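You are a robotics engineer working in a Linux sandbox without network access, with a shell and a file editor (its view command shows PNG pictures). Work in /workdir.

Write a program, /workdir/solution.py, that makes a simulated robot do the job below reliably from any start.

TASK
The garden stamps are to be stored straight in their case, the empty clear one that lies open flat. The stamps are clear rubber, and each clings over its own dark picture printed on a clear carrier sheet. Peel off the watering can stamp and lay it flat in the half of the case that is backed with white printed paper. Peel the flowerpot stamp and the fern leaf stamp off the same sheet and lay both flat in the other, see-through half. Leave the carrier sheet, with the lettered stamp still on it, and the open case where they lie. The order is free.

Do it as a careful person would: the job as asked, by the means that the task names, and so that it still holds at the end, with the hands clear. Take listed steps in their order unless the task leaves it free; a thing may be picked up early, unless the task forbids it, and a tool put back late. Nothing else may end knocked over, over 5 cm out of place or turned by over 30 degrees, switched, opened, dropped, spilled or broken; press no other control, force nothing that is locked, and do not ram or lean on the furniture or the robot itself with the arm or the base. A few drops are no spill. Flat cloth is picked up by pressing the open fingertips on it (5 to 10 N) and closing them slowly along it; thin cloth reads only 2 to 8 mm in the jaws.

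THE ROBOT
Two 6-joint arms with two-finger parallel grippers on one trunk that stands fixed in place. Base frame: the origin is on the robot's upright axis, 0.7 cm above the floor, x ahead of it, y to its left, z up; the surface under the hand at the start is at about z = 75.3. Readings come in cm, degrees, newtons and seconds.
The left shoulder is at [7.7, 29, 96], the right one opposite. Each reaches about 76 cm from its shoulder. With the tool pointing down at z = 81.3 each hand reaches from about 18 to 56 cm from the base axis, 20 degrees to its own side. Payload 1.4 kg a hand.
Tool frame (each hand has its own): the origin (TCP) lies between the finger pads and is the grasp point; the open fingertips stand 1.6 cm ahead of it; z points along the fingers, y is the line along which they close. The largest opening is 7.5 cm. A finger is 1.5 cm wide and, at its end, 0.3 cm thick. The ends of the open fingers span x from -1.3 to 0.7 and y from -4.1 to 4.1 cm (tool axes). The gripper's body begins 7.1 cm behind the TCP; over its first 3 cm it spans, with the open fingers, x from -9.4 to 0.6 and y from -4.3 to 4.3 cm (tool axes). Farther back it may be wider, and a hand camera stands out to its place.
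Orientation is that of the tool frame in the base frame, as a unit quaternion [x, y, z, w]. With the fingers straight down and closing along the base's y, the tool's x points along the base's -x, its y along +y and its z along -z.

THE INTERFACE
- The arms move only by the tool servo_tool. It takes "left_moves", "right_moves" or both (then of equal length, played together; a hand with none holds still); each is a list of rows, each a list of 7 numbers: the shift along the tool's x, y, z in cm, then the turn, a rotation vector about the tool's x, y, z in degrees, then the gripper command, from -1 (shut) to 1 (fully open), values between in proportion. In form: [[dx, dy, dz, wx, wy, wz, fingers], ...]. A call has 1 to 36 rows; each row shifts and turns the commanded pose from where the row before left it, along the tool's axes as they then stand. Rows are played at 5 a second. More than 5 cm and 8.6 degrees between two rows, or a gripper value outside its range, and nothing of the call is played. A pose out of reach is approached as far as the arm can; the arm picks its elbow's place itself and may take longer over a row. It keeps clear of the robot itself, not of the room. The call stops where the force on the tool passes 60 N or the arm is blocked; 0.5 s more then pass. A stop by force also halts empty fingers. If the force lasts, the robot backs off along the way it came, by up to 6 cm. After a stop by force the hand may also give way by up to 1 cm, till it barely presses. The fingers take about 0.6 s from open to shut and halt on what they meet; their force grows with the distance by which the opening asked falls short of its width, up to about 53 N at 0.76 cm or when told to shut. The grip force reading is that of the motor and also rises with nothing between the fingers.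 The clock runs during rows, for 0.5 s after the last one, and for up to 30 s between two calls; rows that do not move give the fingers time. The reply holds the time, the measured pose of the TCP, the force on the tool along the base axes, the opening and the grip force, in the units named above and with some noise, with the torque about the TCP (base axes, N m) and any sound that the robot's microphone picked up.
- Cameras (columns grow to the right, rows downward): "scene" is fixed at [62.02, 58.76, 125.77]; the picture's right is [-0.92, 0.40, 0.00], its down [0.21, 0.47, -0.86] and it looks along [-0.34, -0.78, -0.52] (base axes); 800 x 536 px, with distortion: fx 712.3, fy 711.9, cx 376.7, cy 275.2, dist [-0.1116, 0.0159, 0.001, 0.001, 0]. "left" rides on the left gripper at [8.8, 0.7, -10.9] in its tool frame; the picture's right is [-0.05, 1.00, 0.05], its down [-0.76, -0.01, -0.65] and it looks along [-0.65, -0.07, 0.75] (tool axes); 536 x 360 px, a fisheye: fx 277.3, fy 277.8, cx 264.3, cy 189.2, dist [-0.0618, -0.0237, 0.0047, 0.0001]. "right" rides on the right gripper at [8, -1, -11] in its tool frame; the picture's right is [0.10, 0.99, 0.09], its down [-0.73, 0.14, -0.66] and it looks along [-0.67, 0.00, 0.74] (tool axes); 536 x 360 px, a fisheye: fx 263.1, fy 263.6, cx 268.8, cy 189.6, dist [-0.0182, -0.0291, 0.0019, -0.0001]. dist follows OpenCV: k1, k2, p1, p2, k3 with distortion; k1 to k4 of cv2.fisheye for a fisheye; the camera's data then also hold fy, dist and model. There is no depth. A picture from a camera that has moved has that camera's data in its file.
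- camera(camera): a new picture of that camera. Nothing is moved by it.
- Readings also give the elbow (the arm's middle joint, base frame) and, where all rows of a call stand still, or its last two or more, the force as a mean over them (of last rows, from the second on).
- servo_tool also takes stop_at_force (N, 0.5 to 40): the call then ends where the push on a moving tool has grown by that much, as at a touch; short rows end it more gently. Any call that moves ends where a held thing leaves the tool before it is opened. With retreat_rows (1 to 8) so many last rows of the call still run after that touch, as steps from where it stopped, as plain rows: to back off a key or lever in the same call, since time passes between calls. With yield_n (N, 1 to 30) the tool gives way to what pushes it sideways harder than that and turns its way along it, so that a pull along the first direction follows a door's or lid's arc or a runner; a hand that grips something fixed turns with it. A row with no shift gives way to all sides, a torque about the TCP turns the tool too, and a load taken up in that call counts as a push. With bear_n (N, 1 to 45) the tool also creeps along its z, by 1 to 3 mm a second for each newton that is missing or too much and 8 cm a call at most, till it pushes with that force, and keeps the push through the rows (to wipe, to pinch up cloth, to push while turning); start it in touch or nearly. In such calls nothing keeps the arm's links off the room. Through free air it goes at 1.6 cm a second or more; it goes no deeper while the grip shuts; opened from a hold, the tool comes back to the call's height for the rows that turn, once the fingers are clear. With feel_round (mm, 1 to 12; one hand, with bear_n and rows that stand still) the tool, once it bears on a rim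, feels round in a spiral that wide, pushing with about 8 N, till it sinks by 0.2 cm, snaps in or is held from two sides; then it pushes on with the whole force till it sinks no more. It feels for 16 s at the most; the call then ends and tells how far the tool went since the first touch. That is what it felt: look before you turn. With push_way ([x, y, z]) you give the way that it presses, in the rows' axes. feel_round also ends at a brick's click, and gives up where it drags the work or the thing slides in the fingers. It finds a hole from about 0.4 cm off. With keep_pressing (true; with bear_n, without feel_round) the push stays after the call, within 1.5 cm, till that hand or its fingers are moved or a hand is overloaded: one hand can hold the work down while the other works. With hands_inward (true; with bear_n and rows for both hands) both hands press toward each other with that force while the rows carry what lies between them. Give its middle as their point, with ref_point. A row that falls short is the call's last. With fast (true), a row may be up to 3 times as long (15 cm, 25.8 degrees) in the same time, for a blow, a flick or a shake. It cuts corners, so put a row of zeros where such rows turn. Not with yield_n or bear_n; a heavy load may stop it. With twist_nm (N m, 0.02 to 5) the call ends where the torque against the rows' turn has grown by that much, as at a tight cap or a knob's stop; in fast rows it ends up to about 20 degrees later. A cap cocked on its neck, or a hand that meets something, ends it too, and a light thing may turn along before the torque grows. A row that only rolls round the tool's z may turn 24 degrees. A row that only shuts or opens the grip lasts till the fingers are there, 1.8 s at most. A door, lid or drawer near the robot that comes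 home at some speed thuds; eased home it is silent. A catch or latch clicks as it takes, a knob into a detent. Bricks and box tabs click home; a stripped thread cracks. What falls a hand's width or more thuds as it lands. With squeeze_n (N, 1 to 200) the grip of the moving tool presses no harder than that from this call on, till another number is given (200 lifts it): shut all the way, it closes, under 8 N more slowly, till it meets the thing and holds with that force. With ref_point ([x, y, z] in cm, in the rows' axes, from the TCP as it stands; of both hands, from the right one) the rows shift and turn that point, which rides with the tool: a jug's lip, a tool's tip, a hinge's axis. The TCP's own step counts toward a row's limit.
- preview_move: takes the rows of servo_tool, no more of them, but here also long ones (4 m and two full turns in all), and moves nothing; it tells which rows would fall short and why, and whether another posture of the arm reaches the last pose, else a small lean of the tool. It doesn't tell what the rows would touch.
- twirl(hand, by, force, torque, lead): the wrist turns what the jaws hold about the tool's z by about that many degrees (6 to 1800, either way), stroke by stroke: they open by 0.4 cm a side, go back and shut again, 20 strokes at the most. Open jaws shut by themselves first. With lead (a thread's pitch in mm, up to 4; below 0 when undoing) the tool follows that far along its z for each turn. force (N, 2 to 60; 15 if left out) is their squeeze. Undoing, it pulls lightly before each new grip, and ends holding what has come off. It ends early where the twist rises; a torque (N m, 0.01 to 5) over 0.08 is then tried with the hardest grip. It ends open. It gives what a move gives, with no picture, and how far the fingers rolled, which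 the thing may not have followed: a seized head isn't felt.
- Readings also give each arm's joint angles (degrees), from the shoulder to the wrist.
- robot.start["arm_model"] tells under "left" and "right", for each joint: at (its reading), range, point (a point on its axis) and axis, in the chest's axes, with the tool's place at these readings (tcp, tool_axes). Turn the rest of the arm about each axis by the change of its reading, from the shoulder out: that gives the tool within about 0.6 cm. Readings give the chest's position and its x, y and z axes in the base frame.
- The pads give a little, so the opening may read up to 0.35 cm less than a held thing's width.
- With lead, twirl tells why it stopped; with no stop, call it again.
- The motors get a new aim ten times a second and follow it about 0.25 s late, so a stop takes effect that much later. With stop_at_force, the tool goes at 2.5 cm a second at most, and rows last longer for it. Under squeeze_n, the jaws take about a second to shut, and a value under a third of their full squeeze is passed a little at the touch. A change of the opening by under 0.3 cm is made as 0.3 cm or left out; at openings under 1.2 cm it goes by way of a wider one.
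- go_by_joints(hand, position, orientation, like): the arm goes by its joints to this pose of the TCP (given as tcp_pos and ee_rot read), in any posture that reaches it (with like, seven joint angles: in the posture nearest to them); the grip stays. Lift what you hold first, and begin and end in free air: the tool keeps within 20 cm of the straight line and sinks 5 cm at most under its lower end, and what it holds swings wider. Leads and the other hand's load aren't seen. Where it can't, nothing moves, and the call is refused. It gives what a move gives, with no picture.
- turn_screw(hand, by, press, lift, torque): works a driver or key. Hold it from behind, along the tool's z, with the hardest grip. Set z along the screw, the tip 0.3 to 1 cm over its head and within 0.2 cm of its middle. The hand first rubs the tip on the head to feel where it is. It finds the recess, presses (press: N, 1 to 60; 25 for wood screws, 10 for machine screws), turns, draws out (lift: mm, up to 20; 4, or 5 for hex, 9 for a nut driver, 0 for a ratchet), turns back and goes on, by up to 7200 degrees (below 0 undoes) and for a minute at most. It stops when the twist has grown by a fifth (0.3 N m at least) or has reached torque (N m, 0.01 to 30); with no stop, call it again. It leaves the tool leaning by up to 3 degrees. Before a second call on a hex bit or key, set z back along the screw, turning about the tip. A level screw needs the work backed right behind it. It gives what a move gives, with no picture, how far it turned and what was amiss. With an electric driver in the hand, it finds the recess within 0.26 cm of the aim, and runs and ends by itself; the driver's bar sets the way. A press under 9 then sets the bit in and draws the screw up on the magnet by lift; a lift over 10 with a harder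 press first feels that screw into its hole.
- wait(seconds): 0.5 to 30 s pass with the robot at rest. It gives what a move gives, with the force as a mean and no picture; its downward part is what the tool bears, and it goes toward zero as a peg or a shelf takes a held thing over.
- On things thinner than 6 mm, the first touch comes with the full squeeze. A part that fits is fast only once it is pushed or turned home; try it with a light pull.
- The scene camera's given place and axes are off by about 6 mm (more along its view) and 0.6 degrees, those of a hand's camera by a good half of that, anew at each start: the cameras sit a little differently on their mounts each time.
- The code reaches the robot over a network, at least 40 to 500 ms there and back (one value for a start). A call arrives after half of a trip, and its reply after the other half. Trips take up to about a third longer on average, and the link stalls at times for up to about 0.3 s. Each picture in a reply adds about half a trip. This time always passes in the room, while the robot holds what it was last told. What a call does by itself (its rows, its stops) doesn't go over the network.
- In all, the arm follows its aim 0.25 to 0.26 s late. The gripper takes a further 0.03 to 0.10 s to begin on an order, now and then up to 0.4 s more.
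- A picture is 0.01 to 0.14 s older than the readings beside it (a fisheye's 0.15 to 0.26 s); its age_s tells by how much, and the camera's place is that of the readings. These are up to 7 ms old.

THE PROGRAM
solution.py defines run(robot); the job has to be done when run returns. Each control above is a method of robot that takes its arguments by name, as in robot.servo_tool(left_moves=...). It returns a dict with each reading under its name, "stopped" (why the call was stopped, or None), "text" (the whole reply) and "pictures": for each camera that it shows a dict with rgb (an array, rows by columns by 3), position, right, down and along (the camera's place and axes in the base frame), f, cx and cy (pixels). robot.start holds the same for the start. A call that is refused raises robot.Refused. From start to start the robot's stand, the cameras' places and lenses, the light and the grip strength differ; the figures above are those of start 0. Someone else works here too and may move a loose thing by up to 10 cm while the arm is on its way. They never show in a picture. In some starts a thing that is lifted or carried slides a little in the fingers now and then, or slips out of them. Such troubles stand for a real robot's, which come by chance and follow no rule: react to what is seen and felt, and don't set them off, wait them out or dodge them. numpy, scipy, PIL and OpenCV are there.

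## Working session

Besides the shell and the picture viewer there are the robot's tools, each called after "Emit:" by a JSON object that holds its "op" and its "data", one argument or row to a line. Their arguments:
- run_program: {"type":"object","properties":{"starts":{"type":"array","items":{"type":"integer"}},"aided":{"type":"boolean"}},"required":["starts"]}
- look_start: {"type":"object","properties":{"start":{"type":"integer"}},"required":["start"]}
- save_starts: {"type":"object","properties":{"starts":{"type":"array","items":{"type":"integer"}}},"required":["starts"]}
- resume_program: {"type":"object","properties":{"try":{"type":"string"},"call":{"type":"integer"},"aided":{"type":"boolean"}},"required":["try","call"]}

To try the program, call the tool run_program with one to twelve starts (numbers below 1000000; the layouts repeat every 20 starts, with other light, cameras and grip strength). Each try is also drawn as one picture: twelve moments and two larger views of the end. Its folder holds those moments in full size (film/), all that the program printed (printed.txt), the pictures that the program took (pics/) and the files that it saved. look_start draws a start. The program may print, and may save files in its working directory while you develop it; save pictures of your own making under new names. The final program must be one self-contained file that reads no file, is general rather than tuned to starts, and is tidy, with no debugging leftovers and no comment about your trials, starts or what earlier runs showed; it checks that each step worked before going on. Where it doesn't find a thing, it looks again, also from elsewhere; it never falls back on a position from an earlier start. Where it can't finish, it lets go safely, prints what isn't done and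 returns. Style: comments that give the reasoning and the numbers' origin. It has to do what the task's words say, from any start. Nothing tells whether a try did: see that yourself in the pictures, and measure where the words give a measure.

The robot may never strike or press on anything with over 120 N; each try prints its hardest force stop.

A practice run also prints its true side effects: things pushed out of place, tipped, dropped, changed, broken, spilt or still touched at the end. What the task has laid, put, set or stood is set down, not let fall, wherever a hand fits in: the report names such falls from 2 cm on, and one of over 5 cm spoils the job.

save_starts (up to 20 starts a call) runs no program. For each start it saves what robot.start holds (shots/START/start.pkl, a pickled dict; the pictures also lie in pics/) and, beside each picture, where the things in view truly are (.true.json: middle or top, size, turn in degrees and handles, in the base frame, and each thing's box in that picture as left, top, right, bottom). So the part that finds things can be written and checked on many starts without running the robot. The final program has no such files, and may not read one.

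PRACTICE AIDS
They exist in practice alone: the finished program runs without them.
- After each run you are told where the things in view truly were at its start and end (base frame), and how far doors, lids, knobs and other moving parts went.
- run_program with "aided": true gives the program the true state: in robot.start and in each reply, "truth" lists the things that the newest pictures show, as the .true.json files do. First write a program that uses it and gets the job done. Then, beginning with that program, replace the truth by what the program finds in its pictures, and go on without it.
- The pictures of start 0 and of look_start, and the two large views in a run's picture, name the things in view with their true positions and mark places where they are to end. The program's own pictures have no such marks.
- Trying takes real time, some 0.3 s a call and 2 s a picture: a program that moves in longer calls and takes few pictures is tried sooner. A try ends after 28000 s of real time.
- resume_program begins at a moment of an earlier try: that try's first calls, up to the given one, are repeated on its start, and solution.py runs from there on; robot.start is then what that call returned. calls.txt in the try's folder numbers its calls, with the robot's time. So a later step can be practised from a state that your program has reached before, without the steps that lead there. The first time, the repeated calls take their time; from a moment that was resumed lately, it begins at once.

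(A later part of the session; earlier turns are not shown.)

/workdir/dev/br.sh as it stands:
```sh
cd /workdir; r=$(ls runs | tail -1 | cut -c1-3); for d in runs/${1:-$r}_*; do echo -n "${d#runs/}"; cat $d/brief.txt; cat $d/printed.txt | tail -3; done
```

Emit:
{"op": "run_program", "data": {
  "starts": [5,17,2,3,6],
  "aided": true
}}

```text
start 5: the program ran to its end; ended at 331 s after 192 calls; force stops 0; side effects: none; picture: runs/021_start5/film.png
truly, at the start (base frame, cm): watering can stamp middle [44.5, 0.4, 76.2], turned -5.0 degrees; garden stamp case cover tray top [27.0, 3.9, 76.1], turned -95.0 degrees; flowerpot stamp middle [41.6, -10.2, 76.2], turned -5.0 degrees; garden stamp case base tray top [25.6, -10.9, 76.1], turned -95.0 degrees; fern stamp middle [45.9, -9.2, 76.2], turned -5.0 degrees; garden stamp case middle [25.6, -11.0, 76.2], turned -95.0 degrees; watering can stamp sheet middle [44.3, -4.6, 76.0], turned -5.0 degrees; thank-you stamp middle [44.3, -4.0, 76.2], turned -5.0 degrees; garden stamp case spine middle [26.3, -3.4, 75.9], turned to 90.0 degrees (shut 0.0, open 90.0); garden stamp case sleeve middle [27.0, 4.1, 75.9], turned to -0.0 degrees (shut 0.0, open 5.0); garden stamp case lid middle [27.1, 4.5, 76.1], turned to 90.0 degrees (shut 0.0, open 90.0); tea stamp case spine middle [59.6, -32.2, 77.2], turned to -0.0 degrees (shut 0.0, open 90.0); desk mat middle [61.5, -6.2, 75.9], turned -95.0 degrees; cardstock sheet middle [53.5, 35.2, 75.9], its own corners [[44.9, 42.1, 75.9], [44.1, 29.4, 75.9], [62.2, 28.3, 75.9], [62.9, 41.0, 75.9]], 100% lying open; tea stamp case sleeve middle [59.0, -38.8, 77.9], turned to -0.0 degrees (shut 0.0, open 5.0); tea stamp case lid middle [58.9, -39.3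, 77.7], turned to -0.0 degrees (shut 0.0, open 90.0)
truly, at the end (base frame, cm): watering can stamp middle [26.0, 4.4, 76.3], turned -7.0 degrees; garden stamp case cover tray top [27.0, 3.9, 76.1], turned -95.0 degrees; flowerpot stamp middle [24.0, -11.2, 76.3], turned -7.0 degrees; garden stamp case base tray top [25.6, -10.9, 76.1], turned -95.0 degrees; fern stamp middle [29.9, -11.3, 76.3], turned -7.0 degrees; garden stamp case middle [25.6, -11.1, 76.2], turned -95.0 degrees; cardstock sheet middle [51.6, 19.8, 75.9], its own corners [[43.6, 27.4, 75.9], [41.7, 14.8, 75.9], [59.6, 12.2, 75.9], [61.5, 24.8, 75.9]], 100% lying open; garden stamp case lid middle [27.1, 4.5, 76.1], turned to 90.0 degrees (shut 0.0, open 90.0); garden stamp case spine middle [26.3, -3.5, 75.9], turned to 90.0 degrees (shut 0.0, open 90.0); garden stamp case sleeve middle [27.0, 4.1, 75.9], turned to -0.0 degrees (shut 0.0, open 5.0); cardstock sheet middle [53.5, 35.2, 75.9], its own corners [[44.9, 42.1, 75.9], [44.1, 29.4, 75.9], [62.2, 28.3, 75.9], [62.9, 41.0, 75.9]], 100% lying open; watering can stamp sheet middle [44.7, -3.5, 76.1], turned -7.0 degrees; thank-you stamp middle [44.8, -2.9, 76.2], turned -7.0 degrees; tea stamp case spine middle [59.6, -32.2, 77.2], turned to -0.0 degrees (shut 0.0, open 90.0); tea stamp case sleeve middle [59.0, -38.8, 77.9], turned to -0.0 degrees (shut 0.0, open 5.0); tea stamp case lid middle [58.9, -39.3, 77.7], turned to -0.0 degrees (shut 0.0, open 90.0)
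truly, parts that move: garden stamp case spine turns from 0 (shut) to 90 (open) degrees: 90 at the start, 90 to 90 on the way, 90 at the end; garden stamp case sleeve turns from 0 (shut) to 5 (open) degrees: -0 at the start, -0 to -0 on the way, -0 at the end; garden stamp case lid turns from 0 (shut) to 90 (open) degrees: 90 at the start, 90 to 90 on the way, 90 at the end; tea stamp case spine turns from 0 (shut) to 90 (open) degrees: -0 at the start, -0 to -0 on the way, -0 at the end; tea stamp case sleeve turns from 0 (shut) to 5 (open) degrees: -0 at the start, -0 to -0 on the way, -0 at the end; tea stamp case lid turns from 0 (shut) to 90 (open) degrees: -0 at the start, -0 to -0 on the way, -0 at the end; butterfly stamp case spine turns from 0 (shut) to 90 (open) degrees: 0 at the start, 0 to 0 on the way, 0 at the end
Not done: the watering can stamp, because it has left its print and is nowhere to be seen.

start 17: the program ran to its end; ended at 361 s after 192 calls; force stops 0; side effects: none; picture: runs/021_start17/film.png
truly, at the start (base frame, cm): watering can stamp middle [62.7, 5.3, 75.7], turned -4.0 degrees; garden stamp case cover tray top [45.1, 8.5, 75.6], turned -94.0 degrees; flowerpot stamp middle [59.9, -5.3, 75.7], turned -4.0 degrees; garden stamp case base tray top [44.0, -6.3, 75.6], turned -94.0 degrees; fern stamp middle [64.3, -4.2, 75.7], turned -4.0 degrees; garden stamp case middle [44.0, -6.5, 75.7], turned -94.0 degrees; garden stamp case spine middle [44.6, 1.2, 75.4], turned to 90.0 degrees (shut 0.0, open 90.0); garden stamp case lid middle [45.2, 9.2, 75.6], turned to 90.0 degrees (shut 0.0, open 90.0); garden stamp case sleeve middle [45.1, 8.7, 75.4], turned to -0.0 degrees (shut 0.0, open 5.0);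 watering can stamp sheet middle [62.5, 0.3, 75.5], turned -4.0 degrees; thank-you stamp middle [62.6, 0.9, 75.7], turned -4.0 degrees
truly, at the end (base frame, cm): watering can stamp middle [44.7, 9.6, 75.8], turned -6.0 degrees; garden stamp case cover tray top [45.1, 9.7, 75.6], turned -95.0 degrees; flowerpot stamp middle [41.1, -5.1, 75.8], turned -5.0 degrees; garden stamp case base tray top [43.8, -5.1, 75.6], turned -95.0 degrees; fern stamp middle [47.0, -6.6, 75.8], turned -4.0 degrees; garden stamp case lid middle [45.1, 10.3, 75.6], turned to 90.0 degrees (shut 0.0, open 90.0); garden stamp case sleeve middle [45.1, 9.9, 75.4], turned to -0.0 degrees (shut 0.0, open 5.0); garden stamp case middle [43.8, -5.3, 75.7], turned -95.0 degrees; garden stamp case spine middle [44.4, 2.4, 75.4], turned to 90.0 degrees (shut 0.0, open 90.0); cardstock sheet middle [69.4, 24.8, 75.3], its own corners [[61.3, 32.3, 75.3], [59.6, 19.7, 75.3], [77.6, 17.4, 75.3], [79.2, 30.0, 75.3]], 100% lying open
truly, parts that move: garden stamp case spine turns from 0 (shut) to 90 (open) degrees: 90 at the start, 90 to 90 on the way, 90 at the end; garden stamp case lid turns from 0 (shut) to 90 (open) degrees: 90 at the start, 90 to 90 on the way, 90 at the end; garden stamp case sleeve turns from 0 (shut) to 5 (open) degrees: -0 at the start, -0 to -0 on the way, -0 at the end; tea stamp case spine turns from 0 (shut) to 90 (open) degrees: -0 at the start, -0 to -0 on the way, -0 at the end; tea stamp case sleeve turns from 0 (shut) to 5 (open) degrees: -0 at the start, -0 to -0 on the way, -0 at the end; tea stamp case lid turns from 0 (shut) to 90 (open) degrees: -0 at the start, -0 to -0 on the way, -0 at the end; butterfly stamp case spine turns from 0 (shut) to 90 (open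) degrees: 0 at the start, 0 to 0 on the way, 0 at the end

start 2: the program ran to its end; ended at 331 s after 196 calls; force stops 0; side effects: none; picture: runs/021_start2/film.png
truly, at the start (base frame, cm): watering can stamp middle [62.1, 8.3, 76.1], turned 5.0 degrees; garden stamp case cover tray top [44.3, 8.8, 76.1], turned -85.0 degrees; flowerpot stamp middle [61.0, -2.6, 76.1], turned 5.0 degrees; garden stamp case base tray top [45.5, -6.1, 76.1], turned -85.0 degrees; fern stamp middle [65.2, -0.9, 76.1], turned 5.0 degrees; garden stamp case lid middle [44.2, 9.4, 76.0], turned to 90.0 degrees (shut 0.0, open 90.0); garden stamp case sleeve middle [44.3, 8.9, 75.8], turned to -0.0 degrees (shut 0.0, open 5.0); garden stamp case middle [45.5, -6.2, 76.1], turned -85.0 degrees; garden stamp case spine middle [44.9, 1.4, 75.9], turned to 90.0 degrees (shut 0.0, open 90.0); thank-you stamp middle [62.7, 3.9, 76.1], turned 5.0 degrees; watering can stamp sheet middle [62.8, 3.3, 76.0], turned 5.0 degrees; cardstock sheet middle [65.8, 28.7, 75.8], its own corners [[56.6, 34.8, 75.8], [56.9, 22.1, 75.8], [75.0, 22.5, 75.8], [74.6, 35.2, 75.8]], 100% lying open
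truly, at the end (base frame, cm): watering can stamp middle [43.9, 8.6, 76.2], turned 2.0 degrees; garden stamp case cover tray top [44.2, 8.6, 76.1], turned -87.0 degrees; flowerpot stamp middle [42.1, -6.8, 76.2], turned 2.0 degrees; garden stamp case base tray top [44.9, -6.3, 76.1], turned -87.0 degrees; fern stamp middle [48.1, -6.5, 76.2], turned 3.0 degrees; garden stamp case lid middle [44.2, 9.2, 76.0], turned to 90.0 degrees (shut 0.0, open 90.0); garden stamp case sleeve middle [44.2, 8.7, 75.8], turned to -0.0 degrees (shut 0.0, open 5.0); garden stamp case middle [44.9, -6.4, 76.1], turned -87.0 degrees; garden stamp case spine middle [44.6, 1.2, 75.9], turned to 90.0 degrees (shut 0.0, open 90.0); cardstock sheet middle [65.8, 28.7, 75.8], its own corners [[56.6, 34.8, 75.8], [56.9, 22.1, 75.8], [75.0, 22.5, 75.8], [74.6, 35.2, 75.8]], 100% lying open; cardstock sheet middle [65.0, 44.1, 75.8], its own corners [[55.3, 49.4, 75.8], [56.8, 36.8, 75.8], [74.8, 38.9, 75.8], [73.3, 51.5, 75.8]], 100% lying open; thank-you stamp middle [62.8, 3.9, 76.2], turned 5.0 degrees; watering can stamp sheet middle [62.9, 3.3, 76.0], turned 5.0 degrees
truly, parts that move: garden stamp case lid turns from 0 (shut) to 90 (open) degrees: 90 at the start, 90 to 90 on the way, 90 at the end; garden stamp case sleeve turns from 0 (shut) to 5 (open) degrees: -0 at the start, -0 to -0 on the way, -0 at the end; garden stamp case spine turns from 0 (shut) to 90 (open) degrees: 90 at the start, 90 to 90 on the way, 90 at the end; tea stamp case spine turns from 0 (shut) to 90 (open) degrees: -0 at the start, -0 to -0 on the way, -0 at the end; tea stamp case sleeve turns from 0 (shut) to 5 (open) degrees: -0 at the start, -0 to -0 on the way, -0 at the end

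start 3: the program ran to its end; ended at 496 s after 265 calls; force stops 0; side effects: none; picture: runs/021_start3/film.png
truly, at the start (base frame, cm): watering can stamp middle [49.4, -0.1, 76.0], turned -6.0 degrees; garden stamp case cover tray top [31.9, 3.5, 75.9], turned -96.0 degrees; flowerpot stamp middle [46.4, -10.7, 76.0], turned -6.0 degrees; garden stamp case base tray top [30.5, -11.4, 75.9], turned -96.0 degrees; fern stamp middle [50.8, -9.7, 76.0], turned -6.0 degrees; garden stamp case middle [30.4, -11.5, 76.0], turned -96.0 degrees; garden stamp case spine middle [31.2, -3.9, 75.8], turned to 90.0 degrees (shut 0.0, open 90.0); watering can stamp sheet middle [49.2, -5.1, 75.9], turned -6.0 degrees; thank-you stamp middle [49.2, -4.6, 76.0], turned -6.0 degrees; garden stamp case sleeve middle [31.9, 3.6, 75.7], turned to -0.0 degrees (shut 0.0, open 5.0); garden stamp case lid middle [32.0, 4.1, 75.9], turned to 90.0 degrees (shut 0.0, open 90.0); cardstock sheet middle [58.6, 34.6, 75.7], its own corners [[49.9, 41.5, 75.7], [49.1, 28.9, 75.7], [67.2, 27.7, 75.7], [68.0, 40.4, 75.7]], 100% lying open; tea stamp case spine middle [64.3, -32.8, 77.0], turned to -0.0 degrees (shut 0.0, open 90.0); desk mat middle [66.4, -6.8, 75.7], turned -96.0 degrees; cardstock sheet middle [56.6, 19.2, 75.7], its own corners [[48.6, 26.9, 75.7], [46.7, 14.3, 75.7], [64.6, 11.6, 75.7], [66.4, 24.2, 75.7]], 100% lying open; tea stamp case sleeve middle [63.7, -39.4, 77.7], turned to -0.0 degrees (shut 0.0, open 5.0)
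truly, at the end (base frame, cm): watering can stamp middle [30.4, 3.7, 76.1], turned -5.0 degrees; garden stamp case cover tray top [31.9, 3.5, 76.0], turned -96.0 degrees; flowerpot stamp middle [27.9, -11.7, 76.1], turned -7.0 degrees; garden stamp case base tray top [30.4, -11.3, 75.9], turned -96.0 degrees; fern stamp middle [33.6, -12.4, 76.1], turned -6.0 degrees; garden stamp case middle [30.4, -11.5, 76.0], turned -96.0 degrees; garden stamp case lid middle [31.9, 4.1, 75.9], turned to 90.0 degrees (shut 0.0, open 90.0); garden stamp case spine middle [31.1, -3.9, 75.8], turned to 90.0 degrees (shut 0.0, open 90.0); garden stamp case sleeve middle [31.9, 3.7, 75.7], turned to -0.0 degrees (shut 0.0, open 5.0); cardstock sheet middle [56.6, 19.2, 75.7], its own corners [[48.6, 26.9, 75.7], [46.7, 14.3, 75.7], [64.6, 11.6, 75.7], [66.4, 24.2, 75.7]], 100% lying open; cardstock sheet middle [58.6, 34.6, 75.7], its own corners [[49.9, 41.5, 75.7], [49.1, 28.9, 75.7], [67.2, 27.7, 75.7], [68.0, 40.4, 75.7]], 100% lying open; watering can stamp sheet middle [49.2, -5.1, 75.9], turned -5.0 degrees; thank-you stamp middle [49.3, -4.5, 76.1], turned -5.0 degrees; tea stamp case spine middle [64.3, -32.8, 77.0], turned to -0.0 degrees (shut 0.0, open 90.0); tea stamp case sleeve middle [63.7, -39.4, 77.7], turned to -0.0 degrees (shut 0.0, open 5.0); grid paper pad middle [54.5, -52.9, 76.0], turned -96.0 degrees
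truly, parts that move: garden stamp case spine turns from 0 (shut) to 90 (open) degrees: 90 at the start, 90 to 90 on the way, 90 at the end; garden stamp case sleeve turns from 0 (shut) to 5 (open) degrees: -0 at the start, -0 to -0 on the way, -0 at the end; garden stamp case lid turns from 0 (shut) to 90 (open) degrees: 90 at the start, 90 to 90 on the way, 90 at the end; tea stamp case spine turns from 0 (shut) to 90 (open) degrees: -0 at the start, -0 to -0 on the way, -0 at the end; tea stamp case sleeve turns from 0 (shut) to 5 (open) degrees: -0 at the start, -0 to -0 on the way, -0 at the end; tea stamp case lid turns from 0 (shut) to 90 (open) degrees: -0 at the start, -0 to -0 on the way, -0 at the end

start 6: the program ran to its end; ended at 411 s after 260 calls; force stops 0; side effects: none; picture: runs/021_start6/film.png
truly, at the start (base frame, cm): watering can stamp middle [58.0, -1.4, 76.9], turned 1.0 degrees; garden stamp case cover tray top [40.2, 0.0, 76.8], turned -89.0 degrees; flowerpot stamp middle [56.3, -12.3, 76.9], turned 1.0 degrees; garden stamp case base tray top [40.6, -14.9, 76.8], turned -89.0 degrees; fern stamp middle [60.5, -10.8, 76.9], turned 1.0 degrees; garden stamp case lid middle [40.2, 0.6, 76.8], turned to 90.0 degrees (shut 0.0, open 90.0); garden stamp case sleeve middle [40.2, 0.1, 76.6], turned to -0.0 degrees (shut 0.0, open 5.0); garden stamp case middle [40.6, -15.0, 76.9], turned -89.0 degrees; garden stamp case spine middle [40.4, -7.4, 76.7], turned to 90.0 degrees (shut 0.0, open 90.0); thank-you stamp middle [58.4, -5.8, 76.9], turned 1.0 degrees; watering can stamp sheet middle [58.4, -6.4, 76.8], turned 1.0 degrees; cardstock sheet middle [62.7, 18.7, 76.6], its own corners [[53.9, 25.3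, 76.6], [53.5, 12.6, 76.6], [71.6, 12.1, 76.6], [71.9, 24.8, 76.6]], 100% lying open; cardstock sheet middle [62.8, 34.2, 76.6], its own corners [[53.4, 40.0, 76.6], [54.2, 27.3, 76.6], [72.3, 28.4, 76.6], [71.5, 41.1, 76.6]], 100% lying open
truly, at the end (base frame, cm): watering can stamp middle [39.4, 1.0, 77.0], turned -13.0 degrees; garden stamp case cover tray top [40.2, 0.0, 76.8], turned -89.0 degrees; flowerpot stamp middle [37.2, -15.4, 77.0], turned 4.0 degrees; garden stamp case base tray top [40.5, -14.9, 76.8], turned -89.0 degrees; fern stamp middle [43.6, -14.8, 77.0], turned -1.0 degrees; garden stamp case middle [40.5, -15.0, 76.9], turned -89.0 degrees; garden stamp case spine middle [40.3, -7.4, 76.7], turned to 90.0 degrees (shut 0.0, open 90.0); garden stamp case lid middle [40.1, 0.6, 76.8], turned to 90.0 degrees (shut 0.0, open 90.0); garden stamp case sleeve middle [40.2, 0.2, 76.6], turned to -0.0 degrees (shut 0.0, open 5.0); cardstock sheet middle [62.8, 34.2, 76.6], its own corners [[53.4, 40.0, 76.6], [54.2, 27.3, 76.6], [72.3, 28.4, 76.6], [71.5, 41.1, 76.6]], 100% lying open; cardstock sheet middle [62.7, 18.7, 76.6], its own corners [[53.9, 25.3, 76.6], [53.5, 12.6, 76.6], [71.6, 12.1, 76.6], [71.9, 24.8, 76.6]], 100% lying open; watering can stamp sheet middle [58.3, -5.8, 76.8], turned 1.0 degrees; thank-you stamp middle [58.3, -5.2, 76.9], turned 1.0 degrees
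truly, parts that move: garden stamp case lid turns from 0 (shut) to 90 (open) degrees: 90 at the start, 90 to 90 on the way, 90 at the end; garden stamp case sleeve turns from 0 (shut) to 5 (open) degrees: -0 at the start, -0 to -0 on the way, -0 at the end; garden stamp case spine turns from 0 (shut) to 90 (open) degrees: 90 at the start, 90 to 90 on the way, 90 at the end; tea stamp case spine turns from 0 (shut) to 90 (open) degrees: -0 at the start, -0 to -0 on the way, -0 at the end; tea stamp case sleeve turns from 0 (shut) to 5 (open) degrees: -0 at the start, -0 to -0 on the way, -0 at the end; butterfly stamp case spine turns from 0 (shut) to 90 (open) degrees: 0 at the start, 0 to 0 on the way, 0 at the end
```

```bash
cd /workdir && sh dev/br.sh
```

```text
021_start17
0 fern: cal0.06 | r42 n12 x0.09 w5.52@25 s4 w3.41@36 bare z3.3-5.3 C@68 0.80(3.3,-8.4,-0) DONE sh-0.4,-0.1,0.1 
68 pot: | r28 n12 x-0.00 w3.02@93 s3 bare z4.2-5.5 C@128 0.77(-2.7,-7.5,-0) DONE sh-0.4,-0.1,0.1 
128 can: cal0.09 | l30 n12 x0.00 w3.31@154 s3 bare z2.5-7.0 C@189 0.74(-1.5,8.0,-0) DONE sh-0.3,-0.1,0.1 
END t0 z0.1-0.4 t0 z0.1-0.4 t0 z0.1-0.4 case -0.2,1.2,0.0 
 021_start2
0 fern: cal0.15 cal0.18 cal0.14 | r44 n11 x0.03 w5.51@29 s5 w3.29@39 bare z4.0-6.0 C@75 0.76(3.0,-7.8,-0) DONE sh0.0,0.0,0.0 
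75 pot: | r32 n12 x0.04 w3.0@100 s2 bare z3.4-4.7 C@134 0.78(-2.9,-7.8,-6) DONE sh0.0,0.0,0.0 
134 can: cal0.08 | l28 n12 x-0.09 w3.29@160 s3 bare z2.0-6.8 C@193 0.59(-0.9,7.9,-0) DONE sh0.1,0.0,0.0 
END t0 z0.1-0.4 t0 z0.1-0.4 t0 z0.1-0.4 case -0.6,-0.2,0.0 
 021_start3
0 fern: cal0.07 | r14 n39 x0.11 w5.52@52 s8 w3.38@65 COVERED z0.0-0.3 S@84 0.69(2.0,-4.4,-0) | r14 n11 x-0.08 w5.52@104 s7 w3.34@116 bare z3.4-5.4 C@147 0.76(3.2,-8.2,-0) DONE sh-0.1,0.1,0.0 
147 pot: | r14 n11 x0.08 w3.01@171 s3 bare z3.5-4.8 C@203 0.76(-2.8,-8.1,-6) DONE sh-0.1,-0.3,0.0 
203 can: cal0.05 | l14 n11 x-0.02 w3.34@228 s3 bare z4.7-6.6 C@262 0.71(-1.5,7.5,-0) DONE sh0.0,0.0,0.0 
END t0 z0.0-0.3 t0 z0.0-0.3 t0 z0.0-0.3 case 0.0,0.0,0.0 
 021_start5
0 fern: cal0.05 | r14 n11 x-0.04 w5.5@24 s6 w3.33@35 bare z3.7-5.7 C@63 0.82(4.2,-7.5,-0) DONE sh0.4,1.4,0.1 
63 pot: | r14 n11 x-0.17 w3.01@87 s3 bare z3.6-4.9 C@118 0.78(-2.1,-7.9,-0) DONE sh0.5,0.8,0.1 
118 can: cal0.04 | l14 n12 x0.03 w3.33@144 s2 bare z3.4-5.3 C@179 0.46(-1.9,7.9,-0) C@181 0.49(-3.4,7.8,84) S@183 0.28(-7.5,2.0,30) case0.55 C@185 0.17(12.5,8.1,-90) C@187 0.45(-1.8,8.0,-0) C@189 0.49(-4.2,7.7,84) 
END t0 z0.1-0.4 t0 z0.1-0.4 t0 z0.1-0.4 case 0.0,-0.1,0.0 
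 Not done: the watering can stamp, because it has left its print and is nowhere to be seen.
021_start6
0 fern: cal0.06 | r28 n32 x0.01 w5.52@45 s5 w3.4@56 bare z3.5-5.4 C@88 0.78(2.8,-7.5,-0) DONE sh0.0,0.0,0.0 
88 pot: | r16 n10 x-0.09 w3.01@111 s5 COVERED z0.0-0.3 S@135 0.92(-1.4,-5.6,30) | r18 n11 x0.14 w3.02@156 s2 bare z4.2-5.7 C@190 0.73(-3.4,-7.7,-0) DONE sh-0.1,0.4,0.0 
190 can: cal0.14 cal0.20 cal0.20 | l32 n11 x0.23 w3.29@220 s3 bare z3.4-7.3 C@257 0.63(-1.1,8.6,-18) DONE sh-0.1,0.6,0.0 
END t0 z0.0-0.3 t0 z0.0-0.3 t0 z0.0-0.3 case -0.1,0.0,0.0 
 
```

```bash
cd /workdir && wc -l src/*.py && cat src/a_geometry.py src/b_things.py
```

```text
   64 src/a_geometry.py
  108 src/b_things.py
  245 src/c_vision.py
  224 src/d_hand.py
  344 src/e_job.py
  985 total
from typing import Callable, NamedTuple

import cv2
import numpy as np
from numpy.linalg import inv, norm
from scipy.optimize import least_squares, lsq_linear
from scipy.spatial.transform import Rotation


class Trouble(Exception):
    """The job can't go on; the text says why."""


# ------------------------------------------------------------------------------ geometry

def turn(vector):
    return Rotation.from_rotvec(vector, degrees=True).as_matrix()


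def turn_vector(matrix):
    return Rotation.from_matrix(matrix).as_rotvec(degrees=True)


def pose(position=(0, 0, 0), rotation=np.eye(3)):
    result = np.eye(4)
    result[:3, :3], result[:3, 3] = rotation, position
    return result


def level(position, yaw):
    return pose(position, turn([0, 0, yaw]))


def yaw_of(frame):
    return np.degrees(np.arctan2(-frame[0, 1], frame[1, 1]))


def raised(frame, height):
    return pose([0, 0, height]) @ frame


def apply(frame, points):
    return np.asarray(points) @ frame[:3, :3].T + frame[:3, 3]


def grid(half_x, half_y, step):
    """Points of the plane z = 0 round the origin; rows run along x, columns along y."""
    rows, columns = round(half_x / step), round(half_y / step)
    x, y = np.mgrid[-rows:rows + 1, -columns:columns + 1] * step
    return np.dstack([x, y, 0 * x])


def blur(image, sigma):
    return cv2.GaussianBlur(np.float32(image), (0, 0), sigma)


def blur_within(image, mask, sigma):
    return blur(image * mask, sigma) / (blur(mask, sigma) + 1e-4)


def disc(size):
    return cv2.getStructuringElement(cv2.MORPH_ELLIPSE, (size, size))


# ------------------------------------------------------------------- what the things look like
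# Shapes are distance functions, negative inside. Their measures are those of the printed
# pictures, the sheet and the case in rectified top views.

def box(x, y, half_x, half_y):
    return np.maximum(abs(x) - half_x, abs(y) - half_y)


def oval(x, y, long, short, degrees):
    c, s = np.cos(np.radians(degrees)), np.sin(np.radians(degrees))
    return (np.hypot((x * c + y * s) / long, (y * c - x * s) / short) - 1) * short


def stroke(x, y, x0, y0, x1, y1, radius):
    dx, dy = x1 - x0, y1 - y0
    t = np.clip(((x - x0) * dx + (y - y0) * dy) / (dx * dx + dy * dy), 0, 1)
    return np.hypot(x - x0 - t * dx, y - y0 - t * dy) - radius


def pot_print(x, y):
    return np.minimum(box(x, y + 0.32, 1.12 + 0.17 * y, 1.03), box(x, y - 1.09, 1.44, 0.29))


def fern_print(x, y):
    leaves = [oval(abs(x) - 0.49, y + 1.83 - 0.7 * i, 0.525, 0.245, 35) for i in range(6)]
    return np.min(leaves + [oval(x, y - 2.1, 0.53, 0.25, 90), box(x, y + 2.3, 0.04, 0.3)], axis=0)


def fern_outline(x, y):
    return np.minimum(fern_print(x, y), box(x, y, 0.85, 1.85))


def can_outline(x, y):
    spout, rose = stroke(x, y, 1.18, -0.92, 3.25, 1.36, 0.19), oval(x - 3.25, y - 1.36, 0.52, 0.22, -41)
    return np.min([box(x, y, 1.44, 1.53), np.hypot(x + 1.4, y - 0.1) - 0.99, spout, rose], axis=0)


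def can_print(x, y):
    heart = oval(abs(x) - 0.12, y - 0.03, 0.58, 0.36, 44)
    hoops = np.minimum(box(x, y + 1.06, 1.44, 0.04), box(x, y - 0.99, 1.44, 0.04))
    inside_handle = np.maximum(np.hypot(x + 1.4, y - 0.1) - 0.78, x + 1.44)
    return np.max([can_outline(x, y), -heart, -hoops, -inside_handle], axis=0)


def lettering(x, y):
    return box(x, y - 0.6, 2.9, 0.9)


def case_walls(x, y):
    """The rim, and the spine with its hinges."""
    return np.minimum(abs(box(x, y, *CASE_HALF)) - 0.15, box(x, y, CASE_HALF[0], 1.4))


def clearance(points, things):
    """The distance from each point to the nearest of `things`, which are a pose and a shape each."""
    return np.min([shape(*np.moveaxis(apply(inv(frame), points), -1, 0)[:2]) for frame, shape in things], axis=0)


class Stamp(NamedTuple):
    name: str
    picture: Callable  # its dark print
    outline: Callable  # the print without its holes; the rubber stands out by RUBBER_MARGIN
    home: tuple        # where it clings, in the sheet's frame
    widths: tuple      # between the jaws, along its y and along its x
    grip: float        # where along its x it is pinched for peeling
    slim: bool         # whether the jaws meet it only at two narrow points
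    spot: tuple        # where it goes, in the case's frame


RUBBER_MARGIN = 0.12
# The case's frame: origin midway between the trays, x along the spine, y toward the white half.
CASE_HALF = (9.35, 14.0)
TRAY_HALF = (9.1, 6.2)
TRAY_Y = 7.45
# The fern goes first: it lies farthest, so for it the hand's camera hangs lowest over the case.
STAMPS = [
    Stamp('fern leaf', fern_print, fern_outline, (2.05, -4.43), (5.45, 2.0), 0.0, True, (3.5, -TRAY_Y)),
    Stamp('flowerpot', pot_print, pot_print, (-2.2, -5.83), (3.0, 2.5), -0.7, False, (-3.0, -TRAY_Y)),
    Stamp('watering can', can_print, can_outline, (-0.9, 5.0), (3.3, 4.0), -0.9, False, (-2.5, TRAY_Y)),
]

# The sheet's frame: origin in its middle, x from the pot toward the fern, y toward the can.
SHEET_HALF = (4.6, 8.8)
PIXEL = 0.025  # cm per pixel of the sheet's drawing, finer than any camera sees it
EDGE_ZONE = len(STAMPS) + 1


def draw_sheet():
    """The sheet's log brightness, the zone round each print and its edge, and what is drawn at all."""
    x, y, _ = np.moveaxis(grid(6.5, 10.5, PIXEL), -1, 0)
    prints = [stamp.picture(x - stamp.home[0], y - stamp.home[1]) < 0 for stamp in STAMPS]
    edge = box(x, y, *SHEET_HALF)
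    shade = -0.85 * sum(prints) + 0.25 * (abs(edge) < 0.05)
    zone = np.uint8(EDGE_ZONE * (abs(edge) < 0.3))
    for number, inked in enumerate(prints, 1):
        zone[cv2.dilate(np.uint8(inked), np.ones((49, 49))) > 0] = number
    return blur(shade, 1.5), zone, np.uint8((edge < 0.3) & (lettering(x, y) > 0.2))


SHADE, ZONE, DRAWN = draw_sheet()
SOFT_SHADE = blur(SHADE, 10)


def look_up(drawing, points, how=cv2.INTER_NEAREST):
    at = points[..., 1::-1] / PIXEL + np.array(drawing.shape[::-1]) // 2
    return cv2.remap(drawing, np.float32(at), None, how)
```

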